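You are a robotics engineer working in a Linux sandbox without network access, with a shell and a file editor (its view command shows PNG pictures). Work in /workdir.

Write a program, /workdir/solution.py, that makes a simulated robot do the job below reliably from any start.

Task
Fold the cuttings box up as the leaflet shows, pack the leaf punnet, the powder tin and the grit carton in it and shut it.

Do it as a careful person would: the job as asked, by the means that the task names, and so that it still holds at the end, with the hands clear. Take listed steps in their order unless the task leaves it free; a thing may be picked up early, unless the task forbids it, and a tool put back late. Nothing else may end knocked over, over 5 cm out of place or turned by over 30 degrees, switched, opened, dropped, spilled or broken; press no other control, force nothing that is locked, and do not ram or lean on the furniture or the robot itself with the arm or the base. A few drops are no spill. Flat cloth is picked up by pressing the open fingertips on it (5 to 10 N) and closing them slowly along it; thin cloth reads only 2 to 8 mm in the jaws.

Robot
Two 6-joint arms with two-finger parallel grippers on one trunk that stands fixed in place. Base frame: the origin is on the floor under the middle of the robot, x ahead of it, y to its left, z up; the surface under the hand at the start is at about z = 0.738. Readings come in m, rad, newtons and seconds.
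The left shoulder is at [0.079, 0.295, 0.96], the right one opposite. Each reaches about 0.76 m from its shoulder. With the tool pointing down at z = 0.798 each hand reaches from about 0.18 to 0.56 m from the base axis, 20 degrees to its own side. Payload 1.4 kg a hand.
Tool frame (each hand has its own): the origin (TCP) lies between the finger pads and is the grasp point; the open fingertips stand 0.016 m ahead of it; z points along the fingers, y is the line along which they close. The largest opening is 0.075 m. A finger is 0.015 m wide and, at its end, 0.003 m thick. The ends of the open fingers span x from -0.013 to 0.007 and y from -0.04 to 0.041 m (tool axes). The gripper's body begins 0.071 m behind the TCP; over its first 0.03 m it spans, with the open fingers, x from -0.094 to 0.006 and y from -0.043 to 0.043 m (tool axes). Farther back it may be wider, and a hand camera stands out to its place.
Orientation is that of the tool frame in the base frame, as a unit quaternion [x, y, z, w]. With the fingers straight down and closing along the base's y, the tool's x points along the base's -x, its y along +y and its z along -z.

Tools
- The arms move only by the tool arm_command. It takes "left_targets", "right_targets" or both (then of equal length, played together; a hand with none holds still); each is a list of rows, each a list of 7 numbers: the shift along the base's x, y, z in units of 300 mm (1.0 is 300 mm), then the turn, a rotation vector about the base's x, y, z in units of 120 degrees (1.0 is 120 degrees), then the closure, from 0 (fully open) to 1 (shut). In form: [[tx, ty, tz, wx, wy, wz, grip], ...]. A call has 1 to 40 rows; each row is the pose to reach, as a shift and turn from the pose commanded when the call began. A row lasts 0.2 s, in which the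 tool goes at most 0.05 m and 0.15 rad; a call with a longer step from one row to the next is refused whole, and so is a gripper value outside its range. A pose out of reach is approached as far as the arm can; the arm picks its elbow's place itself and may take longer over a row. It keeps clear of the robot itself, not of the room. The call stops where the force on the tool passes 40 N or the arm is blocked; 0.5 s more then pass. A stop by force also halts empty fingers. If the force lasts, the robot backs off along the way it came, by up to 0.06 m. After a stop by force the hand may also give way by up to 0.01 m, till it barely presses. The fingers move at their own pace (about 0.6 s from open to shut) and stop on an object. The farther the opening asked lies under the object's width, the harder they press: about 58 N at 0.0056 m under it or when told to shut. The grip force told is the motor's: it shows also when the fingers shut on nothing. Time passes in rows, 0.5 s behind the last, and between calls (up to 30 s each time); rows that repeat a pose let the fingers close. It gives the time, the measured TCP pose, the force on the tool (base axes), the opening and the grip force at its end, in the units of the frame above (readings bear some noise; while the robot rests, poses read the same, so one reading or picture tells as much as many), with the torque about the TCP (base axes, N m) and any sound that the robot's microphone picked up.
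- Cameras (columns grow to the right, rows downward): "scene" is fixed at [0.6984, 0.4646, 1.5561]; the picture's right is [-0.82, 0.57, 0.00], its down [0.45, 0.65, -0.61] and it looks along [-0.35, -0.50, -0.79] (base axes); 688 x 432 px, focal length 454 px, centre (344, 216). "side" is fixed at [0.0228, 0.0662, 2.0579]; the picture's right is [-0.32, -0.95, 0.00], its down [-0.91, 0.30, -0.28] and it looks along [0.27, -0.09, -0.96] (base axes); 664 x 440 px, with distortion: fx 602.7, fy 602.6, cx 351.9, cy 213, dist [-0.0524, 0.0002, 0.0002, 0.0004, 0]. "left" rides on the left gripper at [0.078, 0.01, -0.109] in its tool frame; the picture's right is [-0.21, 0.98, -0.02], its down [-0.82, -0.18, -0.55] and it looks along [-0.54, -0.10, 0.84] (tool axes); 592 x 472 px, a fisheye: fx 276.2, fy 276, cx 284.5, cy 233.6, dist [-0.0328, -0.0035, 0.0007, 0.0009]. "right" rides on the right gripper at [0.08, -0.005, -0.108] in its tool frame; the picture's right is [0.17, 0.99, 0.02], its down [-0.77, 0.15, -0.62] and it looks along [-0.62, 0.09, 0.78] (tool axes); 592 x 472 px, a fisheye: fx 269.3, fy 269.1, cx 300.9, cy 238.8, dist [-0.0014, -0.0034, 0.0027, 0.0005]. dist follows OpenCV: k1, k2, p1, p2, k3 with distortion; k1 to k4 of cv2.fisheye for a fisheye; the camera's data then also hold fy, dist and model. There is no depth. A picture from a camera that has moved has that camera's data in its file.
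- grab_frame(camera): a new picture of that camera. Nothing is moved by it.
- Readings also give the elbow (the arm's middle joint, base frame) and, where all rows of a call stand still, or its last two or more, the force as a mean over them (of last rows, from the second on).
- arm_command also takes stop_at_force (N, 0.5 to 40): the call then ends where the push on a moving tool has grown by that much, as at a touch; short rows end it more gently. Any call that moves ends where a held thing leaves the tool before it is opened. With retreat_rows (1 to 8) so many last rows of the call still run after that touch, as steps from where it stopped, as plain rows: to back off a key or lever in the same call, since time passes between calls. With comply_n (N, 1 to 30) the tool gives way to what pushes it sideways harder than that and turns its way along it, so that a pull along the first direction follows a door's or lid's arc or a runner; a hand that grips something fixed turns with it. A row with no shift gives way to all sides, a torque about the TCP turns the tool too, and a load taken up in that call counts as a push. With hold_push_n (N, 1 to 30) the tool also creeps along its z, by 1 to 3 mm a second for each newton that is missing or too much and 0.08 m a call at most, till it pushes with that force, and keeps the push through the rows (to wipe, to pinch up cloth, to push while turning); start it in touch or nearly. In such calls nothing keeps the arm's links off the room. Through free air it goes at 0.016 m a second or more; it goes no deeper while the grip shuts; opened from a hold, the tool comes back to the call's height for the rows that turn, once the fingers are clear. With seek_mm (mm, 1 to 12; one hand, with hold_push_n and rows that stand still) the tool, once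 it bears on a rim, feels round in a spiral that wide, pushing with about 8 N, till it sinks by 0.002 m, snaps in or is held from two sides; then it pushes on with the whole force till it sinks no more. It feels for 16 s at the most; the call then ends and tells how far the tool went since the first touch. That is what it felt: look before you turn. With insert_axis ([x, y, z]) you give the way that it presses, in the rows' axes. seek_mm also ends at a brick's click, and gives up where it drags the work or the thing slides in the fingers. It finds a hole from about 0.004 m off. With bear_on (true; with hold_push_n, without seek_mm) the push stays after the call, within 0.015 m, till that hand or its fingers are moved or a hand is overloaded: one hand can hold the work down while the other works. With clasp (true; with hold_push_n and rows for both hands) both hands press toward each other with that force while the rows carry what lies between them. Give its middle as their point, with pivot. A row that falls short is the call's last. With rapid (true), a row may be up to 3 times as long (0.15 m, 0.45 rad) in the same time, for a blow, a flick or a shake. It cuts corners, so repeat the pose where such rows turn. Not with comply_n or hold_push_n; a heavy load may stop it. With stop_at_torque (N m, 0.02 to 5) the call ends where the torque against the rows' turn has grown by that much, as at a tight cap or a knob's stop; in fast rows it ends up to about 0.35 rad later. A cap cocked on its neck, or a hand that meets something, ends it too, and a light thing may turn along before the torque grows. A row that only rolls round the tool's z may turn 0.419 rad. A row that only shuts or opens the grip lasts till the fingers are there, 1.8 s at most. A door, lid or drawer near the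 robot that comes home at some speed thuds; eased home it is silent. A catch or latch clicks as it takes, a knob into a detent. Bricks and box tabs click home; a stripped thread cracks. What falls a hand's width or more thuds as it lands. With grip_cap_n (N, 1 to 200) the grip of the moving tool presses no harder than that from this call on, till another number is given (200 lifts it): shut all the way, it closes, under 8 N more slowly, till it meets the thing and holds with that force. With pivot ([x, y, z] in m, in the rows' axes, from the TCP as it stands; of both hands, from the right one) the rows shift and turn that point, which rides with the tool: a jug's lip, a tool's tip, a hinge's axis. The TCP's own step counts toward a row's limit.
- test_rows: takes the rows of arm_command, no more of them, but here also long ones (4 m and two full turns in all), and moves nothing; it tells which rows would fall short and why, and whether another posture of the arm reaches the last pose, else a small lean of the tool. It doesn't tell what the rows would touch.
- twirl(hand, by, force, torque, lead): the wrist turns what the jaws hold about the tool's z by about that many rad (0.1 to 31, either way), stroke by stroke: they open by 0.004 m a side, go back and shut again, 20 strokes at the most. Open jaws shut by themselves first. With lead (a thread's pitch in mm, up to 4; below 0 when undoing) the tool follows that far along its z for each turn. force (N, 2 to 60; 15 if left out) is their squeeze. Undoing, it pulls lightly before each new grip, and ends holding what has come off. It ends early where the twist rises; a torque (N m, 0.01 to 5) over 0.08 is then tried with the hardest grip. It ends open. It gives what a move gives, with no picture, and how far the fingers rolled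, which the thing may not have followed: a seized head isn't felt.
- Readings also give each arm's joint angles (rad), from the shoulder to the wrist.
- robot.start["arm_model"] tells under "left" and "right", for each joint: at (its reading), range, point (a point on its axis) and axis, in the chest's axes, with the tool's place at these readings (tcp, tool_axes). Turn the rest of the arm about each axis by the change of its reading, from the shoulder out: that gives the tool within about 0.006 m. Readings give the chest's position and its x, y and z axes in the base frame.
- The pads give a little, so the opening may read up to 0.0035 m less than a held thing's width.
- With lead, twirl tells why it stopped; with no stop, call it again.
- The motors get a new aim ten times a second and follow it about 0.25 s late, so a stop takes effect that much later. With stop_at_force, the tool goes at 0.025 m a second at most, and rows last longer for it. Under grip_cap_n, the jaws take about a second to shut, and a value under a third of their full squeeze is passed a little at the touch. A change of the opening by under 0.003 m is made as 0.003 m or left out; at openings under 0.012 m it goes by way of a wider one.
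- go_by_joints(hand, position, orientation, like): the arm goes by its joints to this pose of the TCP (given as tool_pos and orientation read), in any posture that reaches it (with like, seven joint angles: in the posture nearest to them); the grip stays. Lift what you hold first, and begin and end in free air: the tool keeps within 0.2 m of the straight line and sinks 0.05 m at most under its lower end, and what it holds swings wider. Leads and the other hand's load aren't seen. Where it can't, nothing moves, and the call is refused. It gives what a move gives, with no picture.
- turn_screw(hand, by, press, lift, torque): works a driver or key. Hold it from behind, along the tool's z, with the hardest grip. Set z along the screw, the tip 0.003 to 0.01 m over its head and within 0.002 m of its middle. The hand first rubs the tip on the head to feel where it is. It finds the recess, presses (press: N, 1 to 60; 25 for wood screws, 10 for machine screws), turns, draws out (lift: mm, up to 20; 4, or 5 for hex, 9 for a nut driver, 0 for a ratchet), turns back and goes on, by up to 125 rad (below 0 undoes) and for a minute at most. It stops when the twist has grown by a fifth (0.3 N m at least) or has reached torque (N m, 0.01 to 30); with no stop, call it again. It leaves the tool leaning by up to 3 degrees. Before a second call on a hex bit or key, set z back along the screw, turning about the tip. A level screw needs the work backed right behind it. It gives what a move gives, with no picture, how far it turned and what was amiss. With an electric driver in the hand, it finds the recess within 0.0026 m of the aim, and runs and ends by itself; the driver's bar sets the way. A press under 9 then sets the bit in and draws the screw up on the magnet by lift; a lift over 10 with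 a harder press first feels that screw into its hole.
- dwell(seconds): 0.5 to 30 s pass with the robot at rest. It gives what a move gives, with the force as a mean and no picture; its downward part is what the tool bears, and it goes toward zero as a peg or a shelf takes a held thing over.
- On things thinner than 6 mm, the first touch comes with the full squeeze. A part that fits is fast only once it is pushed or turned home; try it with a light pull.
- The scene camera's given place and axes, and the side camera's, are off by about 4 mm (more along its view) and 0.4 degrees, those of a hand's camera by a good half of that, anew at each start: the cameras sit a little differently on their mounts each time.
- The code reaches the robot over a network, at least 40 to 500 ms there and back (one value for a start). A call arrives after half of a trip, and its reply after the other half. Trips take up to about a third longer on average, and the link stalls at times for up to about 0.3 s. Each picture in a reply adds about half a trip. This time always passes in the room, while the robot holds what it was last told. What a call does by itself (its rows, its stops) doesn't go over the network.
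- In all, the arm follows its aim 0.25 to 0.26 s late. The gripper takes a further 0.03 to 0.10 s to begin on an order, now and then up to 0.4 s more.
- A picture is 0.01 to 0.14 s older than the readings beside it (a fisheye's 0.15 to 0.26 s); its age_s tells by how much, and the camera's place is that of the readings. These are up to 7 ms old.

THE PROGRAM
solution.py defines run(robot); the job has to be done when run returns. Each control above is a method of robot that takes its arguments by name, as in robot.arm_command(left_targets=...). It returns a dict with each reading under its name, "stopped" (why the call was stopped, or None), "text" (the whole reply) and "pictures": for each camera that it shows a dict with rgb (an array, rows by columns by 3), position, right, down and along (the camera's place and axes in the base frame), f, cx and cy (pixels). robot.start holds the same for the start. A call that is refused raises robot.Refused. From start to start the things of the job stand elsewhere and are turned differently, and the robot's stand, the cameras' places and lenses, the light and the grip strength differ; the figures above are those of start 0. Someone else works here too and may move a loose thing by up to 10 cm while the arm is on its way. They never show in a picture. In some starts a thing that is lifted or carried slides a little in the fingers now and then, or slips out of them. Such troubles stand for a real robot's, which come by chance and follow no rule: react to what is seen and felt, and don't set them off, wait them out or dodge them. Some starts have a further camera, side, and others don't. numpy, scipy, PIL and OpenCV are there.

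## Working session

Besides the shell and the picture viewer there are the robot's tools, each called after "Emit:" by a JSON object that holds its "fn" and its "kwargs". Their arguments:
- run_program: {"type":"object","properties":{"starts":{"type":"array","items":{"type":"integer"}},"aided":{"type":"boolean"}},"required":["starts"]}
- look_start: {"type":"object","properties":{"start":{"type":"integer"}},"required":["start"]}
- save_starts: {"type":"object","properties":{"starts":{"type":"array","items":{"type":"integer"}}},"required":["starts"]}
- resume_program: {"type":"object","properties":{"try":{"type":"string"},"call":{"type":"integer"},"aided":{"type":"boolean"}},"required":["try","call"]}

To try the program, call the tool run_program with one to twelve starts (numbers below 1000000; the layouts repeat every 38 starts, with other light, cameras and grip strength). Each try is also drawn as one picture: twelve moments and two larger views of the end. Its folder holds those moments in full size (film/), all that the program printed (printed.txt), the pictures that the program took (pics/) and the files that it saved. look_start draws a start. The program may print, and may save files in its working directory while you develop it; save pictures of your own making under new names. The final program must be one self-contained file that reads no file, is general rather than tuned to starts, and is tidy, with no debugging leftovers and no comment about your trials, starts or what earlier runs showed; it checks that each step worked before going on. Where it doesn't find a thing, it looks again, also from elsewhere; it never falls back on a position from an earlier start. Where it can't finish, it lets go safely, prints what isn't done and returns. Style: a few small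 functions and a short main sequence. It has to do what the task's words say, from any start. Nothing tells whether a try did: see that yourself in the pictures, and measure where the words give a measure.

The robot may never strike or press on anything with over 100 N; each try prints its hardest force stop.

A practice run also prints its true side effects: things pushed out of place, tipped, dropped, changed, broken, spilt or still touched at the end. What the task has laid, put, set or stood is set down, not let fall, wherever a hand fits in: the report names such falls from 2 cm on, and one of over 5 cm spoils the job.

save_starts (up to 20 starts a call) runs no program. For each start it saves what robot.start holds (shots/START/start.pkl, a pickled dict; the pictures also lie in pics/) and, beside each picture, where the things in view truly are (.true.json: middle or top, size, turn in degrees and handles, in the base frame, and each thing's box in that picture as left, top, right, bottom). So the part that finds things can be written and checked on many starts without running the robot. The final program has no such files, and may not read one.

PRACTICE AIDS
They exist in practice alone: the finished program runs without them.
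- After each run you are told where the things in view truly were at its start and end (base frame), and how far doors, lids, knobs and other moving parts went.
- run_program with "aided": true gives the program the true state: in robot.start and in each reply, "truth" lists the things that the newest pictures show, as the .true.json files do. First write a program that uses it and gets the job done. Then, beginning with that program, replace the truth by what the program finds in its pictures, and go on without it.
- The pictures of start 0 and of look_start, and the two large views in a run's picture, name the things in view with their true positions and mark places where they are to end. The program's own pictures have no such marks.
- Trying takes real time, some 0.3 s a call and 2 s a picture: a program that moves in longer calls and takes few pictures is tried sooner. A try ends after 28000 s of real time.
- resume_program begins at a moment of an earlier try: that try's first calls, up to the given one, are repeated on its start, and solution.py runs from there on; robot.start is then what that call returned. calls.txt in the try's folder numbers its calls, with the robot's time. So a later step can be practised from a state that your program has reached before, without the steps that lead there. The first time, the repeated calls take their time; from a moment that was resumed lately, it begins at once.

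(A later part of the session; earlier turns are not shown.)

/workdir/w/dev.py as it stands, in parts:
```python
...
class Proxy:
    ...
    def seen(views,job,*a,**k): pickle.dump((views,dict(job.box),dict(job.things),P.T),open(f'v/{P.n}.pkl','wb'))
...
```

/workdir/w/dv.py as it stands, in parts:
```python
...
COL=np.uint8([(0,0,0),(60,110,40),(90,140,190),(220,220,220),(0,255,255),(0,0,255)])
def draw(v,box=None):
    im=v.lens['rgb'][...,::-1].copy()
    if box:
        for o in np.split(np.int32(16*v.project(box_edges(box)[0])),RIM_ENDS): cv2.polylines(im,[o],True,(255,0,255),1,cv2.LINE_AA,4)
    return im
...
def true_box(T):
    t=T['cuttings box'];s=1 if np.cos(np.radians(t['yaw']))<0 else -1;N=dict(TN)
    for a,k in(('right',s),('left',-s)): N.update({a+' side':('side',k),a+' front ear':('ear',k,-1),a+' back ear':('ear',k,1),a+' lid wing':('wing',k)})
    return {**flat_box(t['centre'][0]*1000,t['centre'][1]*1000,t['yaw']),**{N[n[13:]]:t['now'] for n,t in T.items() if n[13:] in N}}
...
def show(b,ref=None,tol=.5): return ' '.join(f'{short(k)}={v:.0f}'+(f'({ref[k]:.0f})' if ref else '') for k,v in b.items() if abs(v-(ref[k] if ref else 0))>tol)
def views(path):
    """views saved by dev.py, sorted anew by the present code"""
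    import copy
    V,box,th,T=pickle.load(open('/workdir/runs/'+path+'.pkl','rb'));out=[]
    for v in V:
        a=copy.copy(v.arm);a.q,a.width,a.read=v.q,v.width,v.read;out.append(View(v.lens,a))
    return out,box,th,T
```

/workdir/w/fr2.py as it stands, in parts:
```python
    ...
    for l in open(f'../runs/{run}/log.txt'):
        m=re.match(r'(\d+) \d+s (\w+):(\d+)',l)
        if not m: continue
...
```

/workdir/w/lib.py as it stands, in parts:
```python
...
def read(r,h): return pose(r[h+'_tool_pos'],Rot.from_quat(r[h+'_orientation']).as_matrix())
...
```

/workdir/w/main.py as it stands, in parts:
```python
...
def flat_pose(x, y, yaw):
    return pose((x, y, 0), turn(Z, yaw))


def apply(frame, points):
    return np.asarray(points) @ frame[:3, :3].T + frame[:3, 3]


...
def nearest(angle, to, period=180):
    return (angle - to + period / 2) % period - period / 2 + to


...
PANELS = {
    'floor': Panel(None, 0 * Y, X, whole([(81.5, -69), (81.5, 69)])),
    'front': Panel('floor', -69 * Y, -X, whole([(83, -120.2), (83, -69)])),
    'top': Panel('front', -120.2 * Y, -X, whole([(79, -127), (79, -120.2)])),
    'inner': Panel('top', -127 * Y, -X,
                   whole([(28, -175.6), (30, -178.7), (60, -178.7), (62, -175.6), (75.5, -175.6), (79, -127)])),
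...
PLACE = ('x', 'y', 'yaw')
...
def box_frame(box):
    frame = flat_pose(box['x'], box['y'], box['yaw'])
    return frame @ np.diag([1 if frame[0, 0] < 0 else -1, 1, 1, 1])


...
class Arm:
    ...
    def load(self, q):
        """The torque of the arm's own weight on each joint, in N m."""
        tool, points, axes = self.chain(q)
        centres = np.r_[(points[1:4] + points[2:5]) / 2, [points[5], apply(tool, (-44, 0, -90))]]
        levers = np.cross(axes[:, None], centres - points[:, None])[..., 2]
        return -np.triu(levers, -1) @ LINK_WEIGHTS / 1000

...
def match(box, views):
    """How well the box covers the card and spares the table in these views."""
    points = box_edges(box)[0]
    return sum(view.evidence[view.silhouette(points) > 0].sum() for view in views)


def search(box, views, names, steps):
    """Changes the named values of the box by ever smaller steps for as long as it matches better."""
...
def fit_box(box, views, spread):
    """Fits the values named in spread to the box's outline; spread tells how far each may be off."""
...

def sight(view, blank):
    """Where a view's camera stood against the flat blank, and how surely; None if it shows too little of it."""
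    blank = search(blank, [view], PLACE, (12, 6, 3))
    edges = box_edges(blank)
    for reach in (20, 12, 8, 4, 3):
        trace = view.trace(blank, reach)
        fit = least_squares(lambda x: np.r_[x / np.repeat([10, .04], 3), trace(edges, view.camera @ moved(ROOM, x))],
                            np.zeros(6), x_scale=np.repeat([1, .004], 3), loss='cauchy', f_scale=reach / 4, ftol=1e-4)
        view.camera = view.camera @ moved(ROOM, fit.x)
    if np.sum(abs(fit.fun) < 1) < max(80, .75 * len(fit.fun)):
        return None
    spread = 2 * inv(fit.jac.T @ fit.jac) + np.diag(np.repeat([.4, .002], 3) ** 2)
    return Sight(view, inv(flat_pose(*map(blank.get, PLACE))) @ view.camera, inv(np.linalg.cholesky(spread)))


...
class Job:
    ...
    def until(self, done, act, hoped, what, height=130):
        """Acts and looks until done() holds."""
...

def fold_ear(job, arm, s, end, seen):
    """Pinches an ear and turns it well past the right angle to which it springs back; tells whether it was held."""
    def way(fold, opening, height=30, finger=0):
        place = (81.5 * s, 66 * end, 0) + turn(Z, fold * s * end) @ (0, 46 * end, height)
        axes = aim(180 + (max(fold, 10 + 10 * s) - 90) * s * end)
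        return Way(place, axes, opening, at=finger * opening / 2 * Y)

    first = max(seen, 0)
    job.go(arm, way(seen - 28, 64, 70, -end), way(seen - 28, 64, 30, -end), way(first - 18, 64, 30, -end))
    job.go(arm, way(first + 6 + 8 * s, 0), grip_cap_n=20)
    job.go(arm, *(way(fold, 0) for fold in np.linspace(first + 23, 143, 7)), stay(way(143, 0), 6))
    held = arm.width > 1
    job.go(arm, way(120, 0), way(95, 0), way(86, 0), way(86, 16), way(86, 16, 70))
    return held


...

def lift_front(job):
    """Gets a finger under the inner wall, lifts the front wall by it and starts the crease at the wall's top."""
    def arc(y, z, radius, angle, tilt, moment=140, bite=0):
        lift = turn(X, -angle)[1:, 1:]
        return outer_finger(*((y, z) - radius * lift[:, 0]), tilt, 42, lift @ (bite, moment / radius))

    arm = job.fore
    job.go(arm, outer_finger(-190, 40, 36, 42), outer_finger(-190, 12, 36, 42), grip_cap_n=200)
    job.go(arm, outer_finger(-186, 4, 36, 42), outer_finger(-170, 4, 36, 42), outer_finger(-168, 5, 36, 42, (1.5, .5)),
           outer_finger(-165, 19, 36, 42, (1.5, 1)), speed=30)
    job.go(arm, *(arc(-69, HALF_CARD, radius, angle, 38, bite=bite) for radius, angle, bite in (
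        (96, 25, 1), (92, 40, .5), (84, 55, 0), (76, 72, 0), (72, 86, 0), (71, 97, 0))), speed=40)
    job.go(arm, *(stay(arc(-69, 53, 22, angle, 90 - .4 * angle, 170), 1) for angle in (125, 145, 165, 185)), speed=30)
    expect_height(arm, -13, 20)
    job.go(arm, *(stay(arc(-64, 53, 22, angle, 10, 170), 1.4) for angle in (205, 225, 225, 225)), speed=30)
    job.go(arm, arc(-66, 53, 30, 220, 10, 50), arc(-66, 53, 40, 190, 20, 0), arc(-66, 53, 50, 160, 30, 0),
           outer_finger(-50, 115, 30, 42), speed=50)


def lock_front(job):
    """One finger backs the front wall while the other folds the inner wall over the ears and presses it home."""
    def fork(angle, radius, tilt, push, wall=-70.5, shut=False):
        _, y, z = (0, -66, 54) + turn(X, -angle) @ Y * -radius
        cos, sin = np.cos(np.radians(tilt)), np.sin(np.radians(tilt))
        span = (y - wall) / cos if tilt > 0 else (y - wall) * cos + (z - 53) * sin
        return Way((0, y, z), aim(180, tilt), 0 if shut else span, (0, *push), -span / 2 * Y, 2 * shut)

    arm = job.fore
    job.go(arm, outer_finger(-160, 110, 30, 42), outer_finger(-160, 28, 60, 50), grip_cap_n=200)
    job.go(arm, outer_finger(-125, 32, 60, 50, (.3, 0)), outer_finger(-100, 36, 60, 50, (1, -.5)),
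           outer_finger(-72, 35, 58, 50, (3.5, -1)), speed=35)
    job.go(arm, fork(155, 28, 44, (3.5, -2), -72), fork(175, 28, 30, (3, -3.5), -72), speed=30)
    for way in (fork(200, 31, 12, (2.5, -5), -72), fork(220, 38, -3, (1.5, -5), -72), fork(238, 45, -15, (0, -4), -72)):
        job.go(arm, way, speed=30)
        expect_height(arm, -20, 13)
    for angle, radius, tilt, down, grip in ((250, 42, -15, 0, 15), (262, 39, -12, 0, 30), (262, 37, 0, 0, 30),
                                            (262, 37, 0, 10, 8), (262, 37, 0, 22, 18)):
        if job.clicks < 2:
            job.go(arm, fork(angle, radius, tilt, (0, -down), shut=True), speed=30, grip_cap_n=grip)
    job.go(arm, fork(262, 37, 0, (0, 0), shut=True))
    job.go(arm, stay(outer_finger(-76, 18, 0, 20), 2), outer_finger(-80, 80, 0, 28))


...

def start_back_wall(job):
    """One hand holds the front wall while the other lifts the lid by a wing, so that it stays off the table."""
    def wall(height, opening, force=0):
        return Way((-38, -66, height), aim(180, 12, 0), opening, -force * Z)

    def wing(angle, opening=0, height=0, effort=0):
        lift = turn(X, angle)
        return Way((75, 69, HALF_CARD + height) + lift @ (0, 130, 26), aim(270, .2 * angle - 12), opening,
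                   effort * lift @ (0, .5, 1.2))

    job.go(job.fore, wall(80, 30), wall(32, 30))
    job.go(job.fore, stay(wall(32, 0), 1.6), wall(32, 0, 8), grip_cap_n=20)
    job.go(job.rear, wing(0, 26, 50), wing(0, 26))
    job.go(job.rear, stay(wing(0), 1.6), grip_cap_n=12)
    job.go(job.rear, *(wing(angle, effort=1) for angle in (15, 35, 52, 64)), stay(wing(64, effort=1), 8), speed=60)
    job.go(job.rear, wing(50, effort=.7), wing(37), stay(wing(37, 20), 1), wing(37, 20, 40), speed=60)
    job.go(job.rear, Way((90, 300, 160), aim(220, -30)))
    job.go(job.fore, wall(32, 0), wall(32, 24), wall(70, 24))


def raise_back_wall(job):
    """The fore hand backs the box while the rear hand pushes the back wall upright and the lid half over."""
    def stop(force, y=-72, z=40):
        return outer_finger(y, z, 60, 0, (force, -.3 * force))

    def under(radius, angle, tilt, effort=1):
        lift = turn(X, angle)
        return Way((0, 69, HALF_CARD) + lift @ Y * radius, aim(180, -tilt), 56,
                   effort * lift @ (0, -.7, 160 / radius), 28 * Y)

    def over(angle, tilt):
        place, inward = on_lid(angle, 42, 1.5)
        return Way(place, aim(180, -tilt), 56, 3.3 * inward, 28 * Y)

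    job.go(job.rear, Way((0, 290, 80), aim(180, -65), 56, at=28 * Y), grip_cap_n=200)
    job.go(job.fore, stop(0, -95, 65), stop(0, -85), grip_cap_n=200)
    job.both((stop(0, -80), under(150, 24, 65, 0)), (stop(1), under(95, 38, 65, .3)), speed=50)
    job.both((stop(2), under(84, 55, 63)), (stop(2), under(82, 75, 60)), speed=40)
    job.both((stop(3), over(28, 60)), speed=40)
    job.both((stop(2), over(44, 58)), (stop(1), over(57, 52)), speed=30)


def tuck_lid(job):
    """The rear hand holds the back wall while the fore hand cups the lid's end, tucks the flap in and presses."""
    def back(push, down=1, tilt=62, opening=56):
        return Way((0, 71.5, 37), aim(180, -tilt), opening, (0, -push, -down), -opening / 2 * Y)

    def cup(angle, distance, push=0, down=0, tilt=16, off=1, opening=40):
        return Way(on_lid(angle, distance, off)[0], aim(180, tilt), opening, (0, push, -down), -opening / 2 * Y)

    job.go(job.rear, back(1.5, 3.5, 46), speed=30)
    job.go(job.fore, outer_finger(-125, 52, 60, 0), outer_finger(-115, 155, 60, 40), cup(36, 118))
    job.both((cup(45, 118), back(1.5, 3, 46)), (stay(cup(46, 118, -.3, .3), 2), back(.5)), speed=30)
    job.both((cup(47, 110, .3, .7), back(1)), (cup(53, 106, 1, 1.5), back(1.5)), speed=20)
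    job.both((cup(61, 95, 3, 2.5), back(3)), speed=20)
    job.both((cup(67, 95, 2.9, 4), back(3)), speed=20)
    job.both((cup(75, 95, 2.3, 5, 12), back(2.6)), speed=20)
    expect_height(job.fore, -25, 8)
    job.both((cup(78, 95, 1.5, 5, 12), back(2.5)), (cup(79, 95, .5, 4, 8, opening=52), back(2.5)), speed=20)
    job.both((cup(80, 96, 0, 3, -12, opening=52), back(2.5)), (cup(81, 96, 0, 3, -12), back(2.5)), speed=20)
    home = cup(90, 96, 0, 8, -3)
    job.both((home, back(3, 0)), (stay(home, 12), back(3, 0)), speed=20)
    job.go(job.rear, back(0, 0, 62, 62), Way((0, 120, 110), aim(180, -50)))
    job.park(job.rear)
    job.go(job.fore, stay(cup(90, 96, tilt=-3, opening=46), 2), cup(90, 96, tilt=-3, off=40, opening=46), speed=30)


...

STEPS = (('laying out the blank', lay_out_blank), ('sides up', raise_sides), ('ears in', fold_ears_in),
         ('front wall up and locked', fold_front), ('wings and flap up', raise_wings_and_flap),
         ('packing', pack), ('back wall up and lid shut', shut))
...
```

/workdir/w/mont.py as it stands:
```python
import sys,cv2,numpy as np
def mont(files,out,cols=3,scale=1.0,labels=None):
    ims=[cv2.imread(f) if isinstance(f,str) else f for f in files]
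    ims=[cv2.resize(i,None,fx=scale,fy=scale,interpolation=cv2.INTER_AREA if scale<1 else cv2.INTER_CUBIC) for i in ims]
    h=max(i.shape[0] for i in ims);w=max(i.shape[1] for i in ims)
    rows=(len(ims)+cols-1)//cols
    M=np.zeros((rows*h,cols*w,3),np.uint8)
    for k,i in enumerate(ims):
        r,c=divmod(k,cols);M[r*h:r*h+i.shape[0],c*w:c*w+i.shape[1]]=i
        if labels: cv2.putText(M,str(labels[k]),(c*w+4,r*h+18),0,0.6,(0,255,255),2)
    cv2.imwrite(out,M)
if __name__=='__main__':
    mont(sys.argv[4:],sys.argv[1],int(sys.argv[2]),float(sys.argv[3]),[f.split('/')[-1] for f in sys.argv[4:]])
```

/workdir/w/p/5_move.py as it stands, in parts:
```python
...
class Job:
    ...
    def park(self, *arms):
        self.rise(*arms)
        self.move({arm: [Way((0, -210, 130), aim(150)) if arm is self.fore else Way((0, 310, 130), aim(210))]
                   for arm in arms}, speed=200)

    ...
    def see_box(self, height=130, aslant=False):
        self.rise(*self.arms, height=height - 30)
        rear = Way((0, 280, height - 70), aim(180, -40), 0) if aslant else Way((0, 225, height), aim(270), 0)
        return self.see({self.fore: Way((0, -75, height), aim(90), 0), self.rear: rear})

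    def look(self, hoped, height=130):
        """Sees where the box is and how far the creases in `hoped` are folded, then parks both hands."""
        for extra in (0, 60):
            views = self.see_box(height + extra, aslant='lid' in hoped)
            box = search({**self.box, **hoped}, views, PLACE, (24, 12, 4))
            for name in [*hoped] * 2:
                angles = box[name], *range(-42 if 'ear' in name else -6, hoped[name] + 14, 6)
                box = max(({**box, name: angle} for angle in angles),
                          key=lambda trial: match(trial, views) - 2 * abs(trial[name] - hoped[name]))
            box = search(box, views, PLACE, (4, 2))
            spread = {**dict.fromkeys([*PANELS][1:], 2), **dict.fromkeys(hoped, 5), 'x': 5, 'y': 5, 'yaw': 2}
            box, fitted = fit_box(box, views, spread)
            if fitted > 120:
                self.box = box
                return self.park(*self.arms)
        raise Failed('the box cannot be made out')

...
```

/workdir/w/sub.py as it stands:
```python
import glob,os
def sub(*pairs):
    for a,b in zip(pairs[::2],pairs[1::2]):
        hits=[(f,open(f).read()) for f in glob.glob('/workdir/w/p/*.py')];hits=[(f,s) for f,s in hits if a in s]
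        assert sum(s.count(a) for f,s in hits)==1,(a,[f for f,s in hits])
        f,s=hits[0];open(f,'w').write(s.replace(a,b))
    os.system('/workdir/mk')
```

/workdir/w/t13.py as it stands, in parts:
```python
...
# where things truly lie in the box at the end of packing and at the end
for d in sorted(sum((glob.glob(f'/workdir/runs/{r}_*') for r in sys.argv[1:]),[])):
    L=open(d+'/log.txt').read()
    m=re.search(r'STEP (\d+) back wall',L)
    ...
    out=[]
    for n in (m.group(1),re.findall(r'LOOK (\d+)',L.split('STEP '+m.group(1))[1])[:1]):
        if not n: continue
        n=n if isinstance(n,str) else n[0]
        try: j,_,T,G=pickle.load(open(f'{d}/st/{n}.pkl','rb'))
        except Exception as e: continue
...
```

```bash
cd /workdir/w; cat > t14.py <<'E'
import sys,glob,re,pickle
from dv import *
# believed vs true box place (box frame) at the first call of each kind of action
for d in sorted(sum((glob.glob(f'/workdir/runs/{r}_*') for r in sys.argv[1:]),[])):
    out=[];last=None
    for l in open(d+'/log.txt'):
        m=re.match(r'(\d+) \d+s (\w+):(\d+)',l)
        if not m: continue
        n,f=m.group(1),m.group(2)
        if f!=last and f in('swing','fold_ear','lift_front','lock_front','start_back_wall','raise_back_wall','tuck_lid'):
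            try: j,_,T,G=pickle.load(open(f'{d}/st/{n}.pkl','rb'))
            except: continue
            t=true_box(T);p=G@flat_pose(*map(t.get,PLACE));e=apply(inv(box_frame(j['box'])),p[:3,3]);a=nearest(np.degrees(np.arctan2(p[1,0],p[0,0]))-j['box']['yaw'],0)
            out.append(f"{f[:4]}{e[0]:3.0f}{e[1]:3.0f}{a:3.0f}")
        last=f
    print(d[14:].replace('start',''),'|'.join(out))
E
python3 t14.py 070 072 073; python3 - <<'E'
from dv import *
V,box,th,T=views('073_start17/v/210')
j=pickle.load(open('/workdir/runs/073_start17/st/212.pkl','rb'))[0]
cv2.imwrite('/tmp/a.png',np.concatenate([np.r_[draw(v,j['box']),COL[v.kinds]] for v in V],1))
E
```

```text
070_13 
070_14 swin -0 -2 -0|fold  1 -1  0|fold  0 -0  0|lift -2  5  0|lock -2  5  0|swin  0  2  0|swin  0  2  0|swin  0  1  0|star  0  0  1|rais -2  4 -0|tuck  1 -3  1
070_15 swin  7 -0 -0|fold -0 -0 -1|fold -0 -0 -1|lift -2  3  0|lock -2  3  0|swin  2  1 -0|swin  2  1 -0|star  0  2  0|rais  1  4  0|tuck  2 -2  0
070_24 swin  1 -2 -0|fold  1  1 -0|fold -1  0 -0|lift -4  6  1|lock -4  6  1|swin  1  1  0|swin  1  1  0|star -1  1  0|rais -1  3  1|tuck  0 -3  0
070_26 swin  1 -0 -0
070_27 swin  0 -1 -0|fold  0 -0 -0|fold -1  0 -0|lift -0 -2 -0|lock -0 -2 -0|swin  4  2 -0|swin  4  2 -0|star -0  1 -0|rais -0  3 -0|tuck  1 -1 -1
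072_13 swin -0 -3  0|fold  0 -1  0|fold -1 -0  0|lift -2  8 -1|lock -2  8 -1|swin -0  2 -1|swin -0  2 -1|star -0 -0 -1|rais -1  2 -1|tuck  1 -4  0
072_19 swin -2 -2  1|fold -0 -0 -0|fold -1  0 -0|lift -1  0 -0|lock -1  0 -0|swin -1  1  0|swin -1  1  0|star -1  0  0|rais -1  3  0|tuck  0 -3  1|rais -1  0  0|tuck -1  2  1|rais -1 -0  0|tuck -0  1  0|rais -0 -0  0|tuck -0  1  0
072_23 swin  0 -3 -1|fold  0 -1 -0|fold -1  0  0|lift -1  3 -0|lock -1  3 -0|swin  1  1 -0|swin  2  2 -1|swin  2  2 -1|star  1  1 -0|rais  1  2 -0|tuck  0 -3 -0
072_26 swin  1 -1 -0|fold  1  1  0|fold -0  0  0|lift -2  4  0|lock -2  4  0|swin  0  3  1|swin  0  3  1|star  1  1  1|rais -1  1 -0|tuck  1 -2  1
072_30 swin -1 -0 -1|fold  1  0  0|fold  0  0  0|lift -1  4  0|lock -1  3  0|swin  0  2 -0|swin  0  2 -0|star  0  0 -0|rais -0  3 -0|tuck  0 -3 -0
072_35 swin -2 -3 -0|fold  1 -0  0|fold  0 -0  0|lift -0  4  0|lock -0  4  0|lock -1 -2 -0|swin -0  1 -0|swin  1  2 -0|star -0 -1  0|rais -0  0  0|tuck 10 -4 -3|rais  2 -0  0|tuck  2 -0  0|rais -0 -0 -1|tuck -0 -0 -1|rais  0 -1 -1|tuck  0  0 -1
073_16 swin -1 -1 -0|fold -0 -0 -0|fold -0  0 -0|lift -1  4  0|lock -1  4  0|swin -1  3  0|swin -1  3  0|star -0 -0  0|rais -0  3  0|tuck  1 -3  0
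073_17 swin  0 -1 -0|fold  1  0  0|fold -1  0  0|lift -2  3 -0|lock -2  3 -0|lock -1  0 -0|swin -1  2 -0|swin -1  2 -0|swin  0  2 -0|star  0  2  1|rais -2  3  1|tuck -1 -2  1
073_18 swin -1 -2 -0|fold  1 -0 -0|fold  0 -0 -0|lift -1  5 -0|lock -1  5 -0|swin  1  2 -0|swin  1  2 -0|star  0  1 -0|rais -1  2 -1|tuck  0 -1 -0
073_19 swin  0 -0  0|fold  0  1 -1|fold -0  0 -1|lift -2  5 -0|lock -2  5 -0|lock -1 -2 -0|swin -1  2 -1|swin -1  2 -1|star  0  2 -1|rais  0  3 -1|tuck -1 -2 -1
073_30 swin -0 -1 -0|fold  1 -1 -0|fold -0  0 -0|lift -2  3  1|lock -2  3  1|swin  0  2  0|swin  0  2  0|star  1  1  1|rais -3  1  1|tuck -2 -2  1
073_35 swin  1 -2 -0|fold  1 -0 -1|fold  1 -0 -1|lift -1  6 -1|lock -1  6 -1|swin -1  1 -1|swin -1  1 -1|star  1  1 -1|rais -0  2 -1|tuck  2 -4 -1
```

View /tmp/a.png

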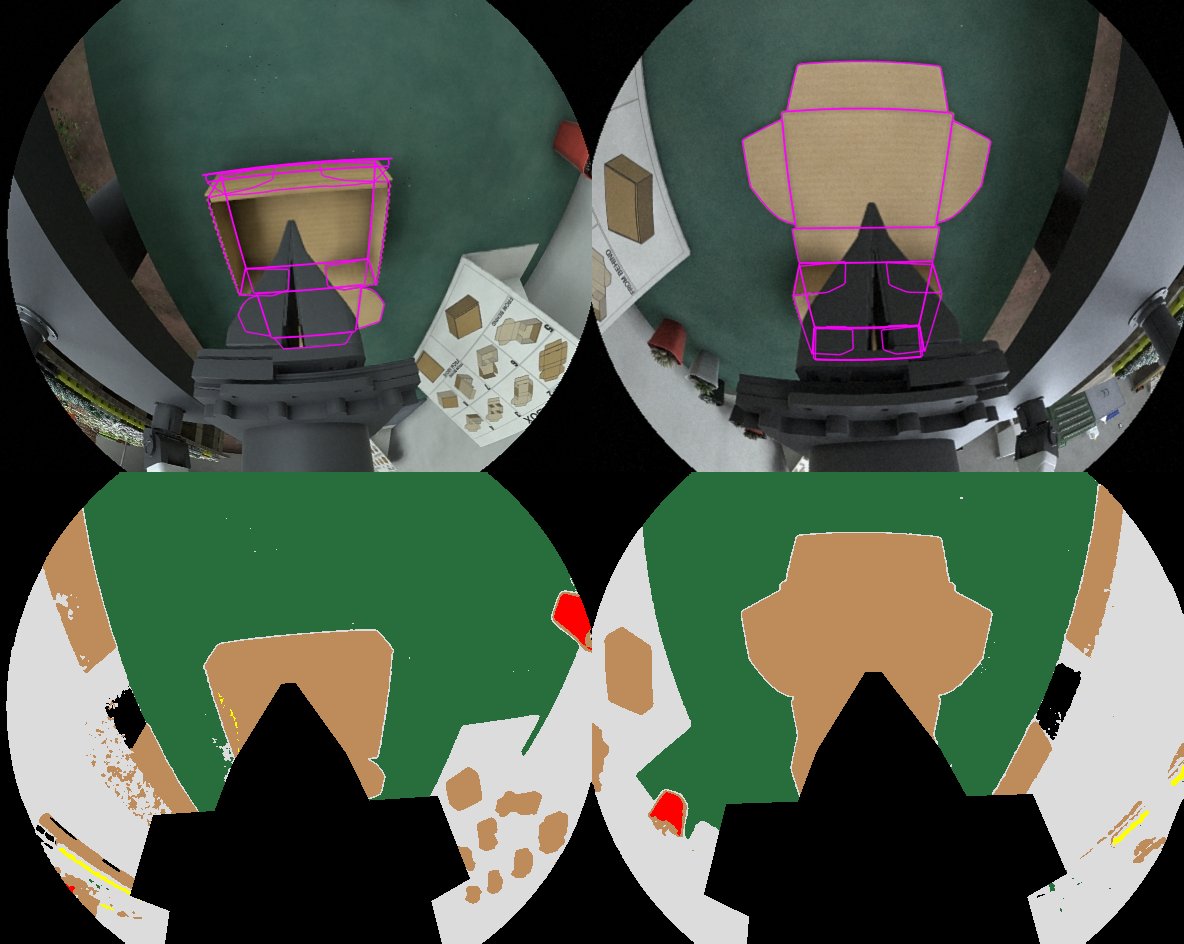

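```bash
cd /workdir; grep LOOK runs/073_start17/log.txt | tail -4 | cut -c1-200; cd w; cat > e1.py <<'E'
from sub import sub
sub('''    job.until(lambda: job.clicks >= 2 and job.box['front'] > 85, act, {'front': 90, 'top': 85, 'inner': 95},
              'the front wall is not locked')
''','''    locked = {'front': 90, 'top': 87, 'inner': 93}
    job.until(lambda: job.clicks >= 2 and job.box['front'] > 62, act, locked, 'the front wall is not locked')
    job.box.update(locked)
''')
E
python3 e1.py; cat > t15.py <<'E'
import sys,glob,re,pickle
from dv import *
# seen(true) sides, wings, flap after their steps
for d in sorted(sum((glob.glob(f'/workdir/runs/{r}_*') for r in sys.argv[1:]),[])):
    L=open(d+'/log.txt').read();out=[]
    for a,b,K in(('sides up','ears in',[('side',1),('side',-1)]),('wings and flap up','packing',[('wing',1),('wing',-1),'flap'])):
        if b+'\n' not in L: continue
        for n in re.findall(r'LOOK (\d+)',L.split(a+'\n')[1].split(b+'\n')[0]):
            j,_,T,G=pickle.load(open(f'{d}/st/{n}.pkl','rb'));t=true_box(T)
            out.append(' '.join(f"{j['box'][k]:.0f}({t[k]:.0f})" for k in K))
    print(d[14:].replace('start',''),' | '.join(out))
E
python3 t15.py 070 072 073
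```

```text
LOOK 272 1cpu err: y=44(42) top=94(89) inner=94(90) lid=6(0) flap=62(75) ear+-=86(90) wing+=99(94) ear--=86(90) wing-=102(96) | 
LOOK 287 1cpu err: y=44(42) top=94(89) inner=94(90) lid=6(0) flap=66(80) ear+-=86(90) wing+=98(94) ear--=86(90) wing-=102(96) | 
LOOK 346 0cpu err: y=46(44) top=94(89) inner=94(90) lid=8(0) flap=64(79) ear+-=86(90) wing+=99(94) ear--=86(90) wing-=102(96) | 
LOOK 382 1cpu err: top=94(88) inner=95(91) lid=91(94) flap=68(86) ear+-=85(90) ear++=80(90) wing+=99(90) ear--=85(90) ear-+=79(90) wing-=102(95) | 
070_13 
070_14 93(92) 93(93) | 99(93) 100(94) 61(75) | 98(93) 100(94) 64(80)
070_15 10(10) 1(1) | 94(94) 88(87) | 95(93) 95(94) 71(73)
070_24 91(90) 94(94) | 95(93) 96(94) 69(73)
070_26 
070_27 92(92) 95(94) | 95(93) 95(94) 69(72)
072_13 91(90) 90(89) | 90(94) 92(95) 82(75)
072_19 89(90) 92(92) | 96(93) 96(95) 70(75)
072_23 92(92) 93(93) | 6(10) 95(93) 2(11) | 96(94) 95(93) 68(73)
072_26 89(91) 88(88) | 93(93) 95(95) 75(76)
072_30 -1(0) -0(0) | -1(0) -0(0) | 92(92) 88(87) | 95(93) 96(94) 69(73)
072_35 91(90) 94(94) | 95(94) 96(94) 7(10) | 94(94) 95(94) 76(73)
073_16 90(90) 91(91) | 96(93) 97(95) 69(73)
073_17 92(91) 93(93) | 99(94) 102(96) 62(75) | 98(94) 102(96) 66(80)
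073_18 92(91) 90(89) | 96(94) 99(96) 69(74)
073_19 90(91) 94(94) | 97(94) 97(96) 68(73)
073_30 91(90) 94(93) | 96(94) 97(96) 69(74)
073_35 91(90) 93(93) | 96(94) 99(96) 69(74)
```

```bash
cd /workdir/w; cat > e1.py <<'E'
s=open('p/5_move.py').read()
a=s.index("            views = self.see_box(height + extra");b=s.index("                return self.park(*self.arms)")
s=s[:a]+'''            seen = make_out({**self.box, **hoped}, self.see_box(height + extra, aslant='lid' in hoped), [*hoped])
            if seen:
                self.box.update(seen)
'''+s[b:]
open('p/5_move.py','w').write(s)
from sub import sub
sub('''def sight(view, blank):''','''def make_out(guess, views, creases):
    """The box's place and the angles of these creases; None if too little of its outline is seen."""
    box = search(guess, views, PLACE, (24, 12, 4))
    for name in creases * 2:
        angles = box[name], *range(-42 if 'ear' in name else -6, guess[name] + 14, 6)
        box = max(({**box, name: angle} for angle in angles),
                  key=lambda trial: match(trial, views) - 2 * abs(trial[name] - guess[name]))
    spread = {name: 5 if name in creases else 2 if box[name] else .3 for name in [*PANELS][1:]}
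    box, fitted = fit_box(search(box, views, PLACE, (4, 2)), views, {**spread, 'x': 5, 'y': 5, 'yaw': 2})
    return {name: box[name] for name in (*PLACE, *creases)} if fitted > 120 else None


def sight(view, blank):''')
E
python3 e1.py; cat > t16.py <<'E'
import sys,glob,re,pickle,os
from dv import *
# replays all looks of runs with the present make_out
E={('ear',s,e):-20 for s in(-1,1) for e in(-1,1)}
for d in sorted(sum((glob.glob(f'/workdir/runs/{r}*') for r in sys.argv[1:]),[])):
    box=None;out=[];arm='F'
    for l in open(d+'/log.txt'):
        if l.startswith('STEP'): step=l.split()[2]
        if ' fold_ear:' in l: arm=l.split()[3][0]
        if not l.startswith('LOOK'): continue
        n=int(l.split()[1]);m=max(k for k in range(n) if os.path.exists(f'{d}/v/{k}.pkl'))
        V,b0,_,T=views(f'{d[14:]}/v/{m}');box=box or {**b0,**dict.fromkeys(PANELS,0)}
        e=-1 if arm=='F' else 1
        hoped={'laying':{},'packing':{},'sides':{('side',-1):89,('side',1):89,**E},'ears':{('ear',-1,e):84,('ear',1,e):84},'front':{'front':90,'top':87,'inner':93},'wings':{('wing',-1):93,('wing',1):93,'flap':77},'back':{'lid':92,'back':88,'flap':88}}[step]
        s=make_out({**box,**hoped},V,[*hoped]);t=true_box(T)
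        if not s: out.append('NONE');continue
        box.update(s);t['yaw']=nearest(t['yaw'],s['yaw'],360)
        out.append(show({k:s[k] for k in PLACE},t,1.4)+' '+show({k:s[k] for k in hoped},t,4)+(f" sum{s['lid']+s['back']:.1f}" if 'lid' in s else ''))
        if step=='front' and s['front']>62: box.update(hoped)
    print(d[14:].replace('start',''),'|'.join(o.strip() for o in out),flush=True)
E
(python3 t16.py 073 070_start14 070_start15 > /tmp/o1 & python3 t16.py 072 070_start24 070_start27 > /tmp/o2; wait); cat /tmp/o1 /tmp/o2
```

```text
070_14 ||||||||x=377(379) lid=91(95) flap=68(84) sum177.8
070_15 |||||top=94(89) inner=94(90)||y=45(43)|lid=90(95) flap=68(84) sum178.0
073_16 |||||y=-43(-41)||flap=69(86) sum177.8
073_17 ||||front=68(89) top=5(89)|top=94(89) inner=94(90)|y=44(42) wing-=101(96) wing+=98(94) flap=66(75)|y=44(42)|y=45(44)|flap=68(86) sum178.0
073_18 |||||||sum183.2
073_19 ||||top=40(53) inner=90(66)|inner=93(89)||y=-42(-40)|lid=90(94) sum177.8
073_30 |||||||sum178.0
073_35 |||||||lid=90(95) sum177.8
070_24 |||||||lid=90(95) sum177.9
070_27 ||||top=-6(92)|||lid=90(95) sum178.0
072_13 |||||||lid=90(94) sum177.6
072_19 |||y=-44(-45)||||sum173.5|flap=87(92) sum173.5|flap=87(93) sum170.6|lid=90(95) flap=70(85) sum178.0
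072_23 ||||top=94(88)|y=45(44) flap=4(11)|||flap=68(86) sum178.1
072_26 |ear+-=-20(-29) ear++=-20(-29)|||top=94(88)|flap=80(76)||x=414(412) lid=90(95) sum177.8
072_30 |ear+-=-10(0)|ear+-=-16(0)||||top=96(88)|y=43(41)||sum183.0
072_35 ||ear+-=84(-24)||y=1(-1) top=19(50) inner=57(16)|||flap=78(73)||back=49(60) sum77.1|back=49(60) sum81.6|back=51(85) sum102.0|lid=90(95) flap=71(85) sum177.8
```

```bash
cd /workdir; cat > solution.py <<'E'
import sys;sys.path.insert(0,'/workdir/w')
import dev,main,numpy as np
f=main.put_in
def put_in(job,kind,slot): return f(job,kind,slot+{main.PUNNET:(0,-14,0),main.CARTON:(10,0,0),main.TIN:(0,-8 if slot[1]<0 else 0,0)}[kind])
main.put_in=put_in
def run(robot): dev.run(robot,)
E
```

```text
(no output)
```

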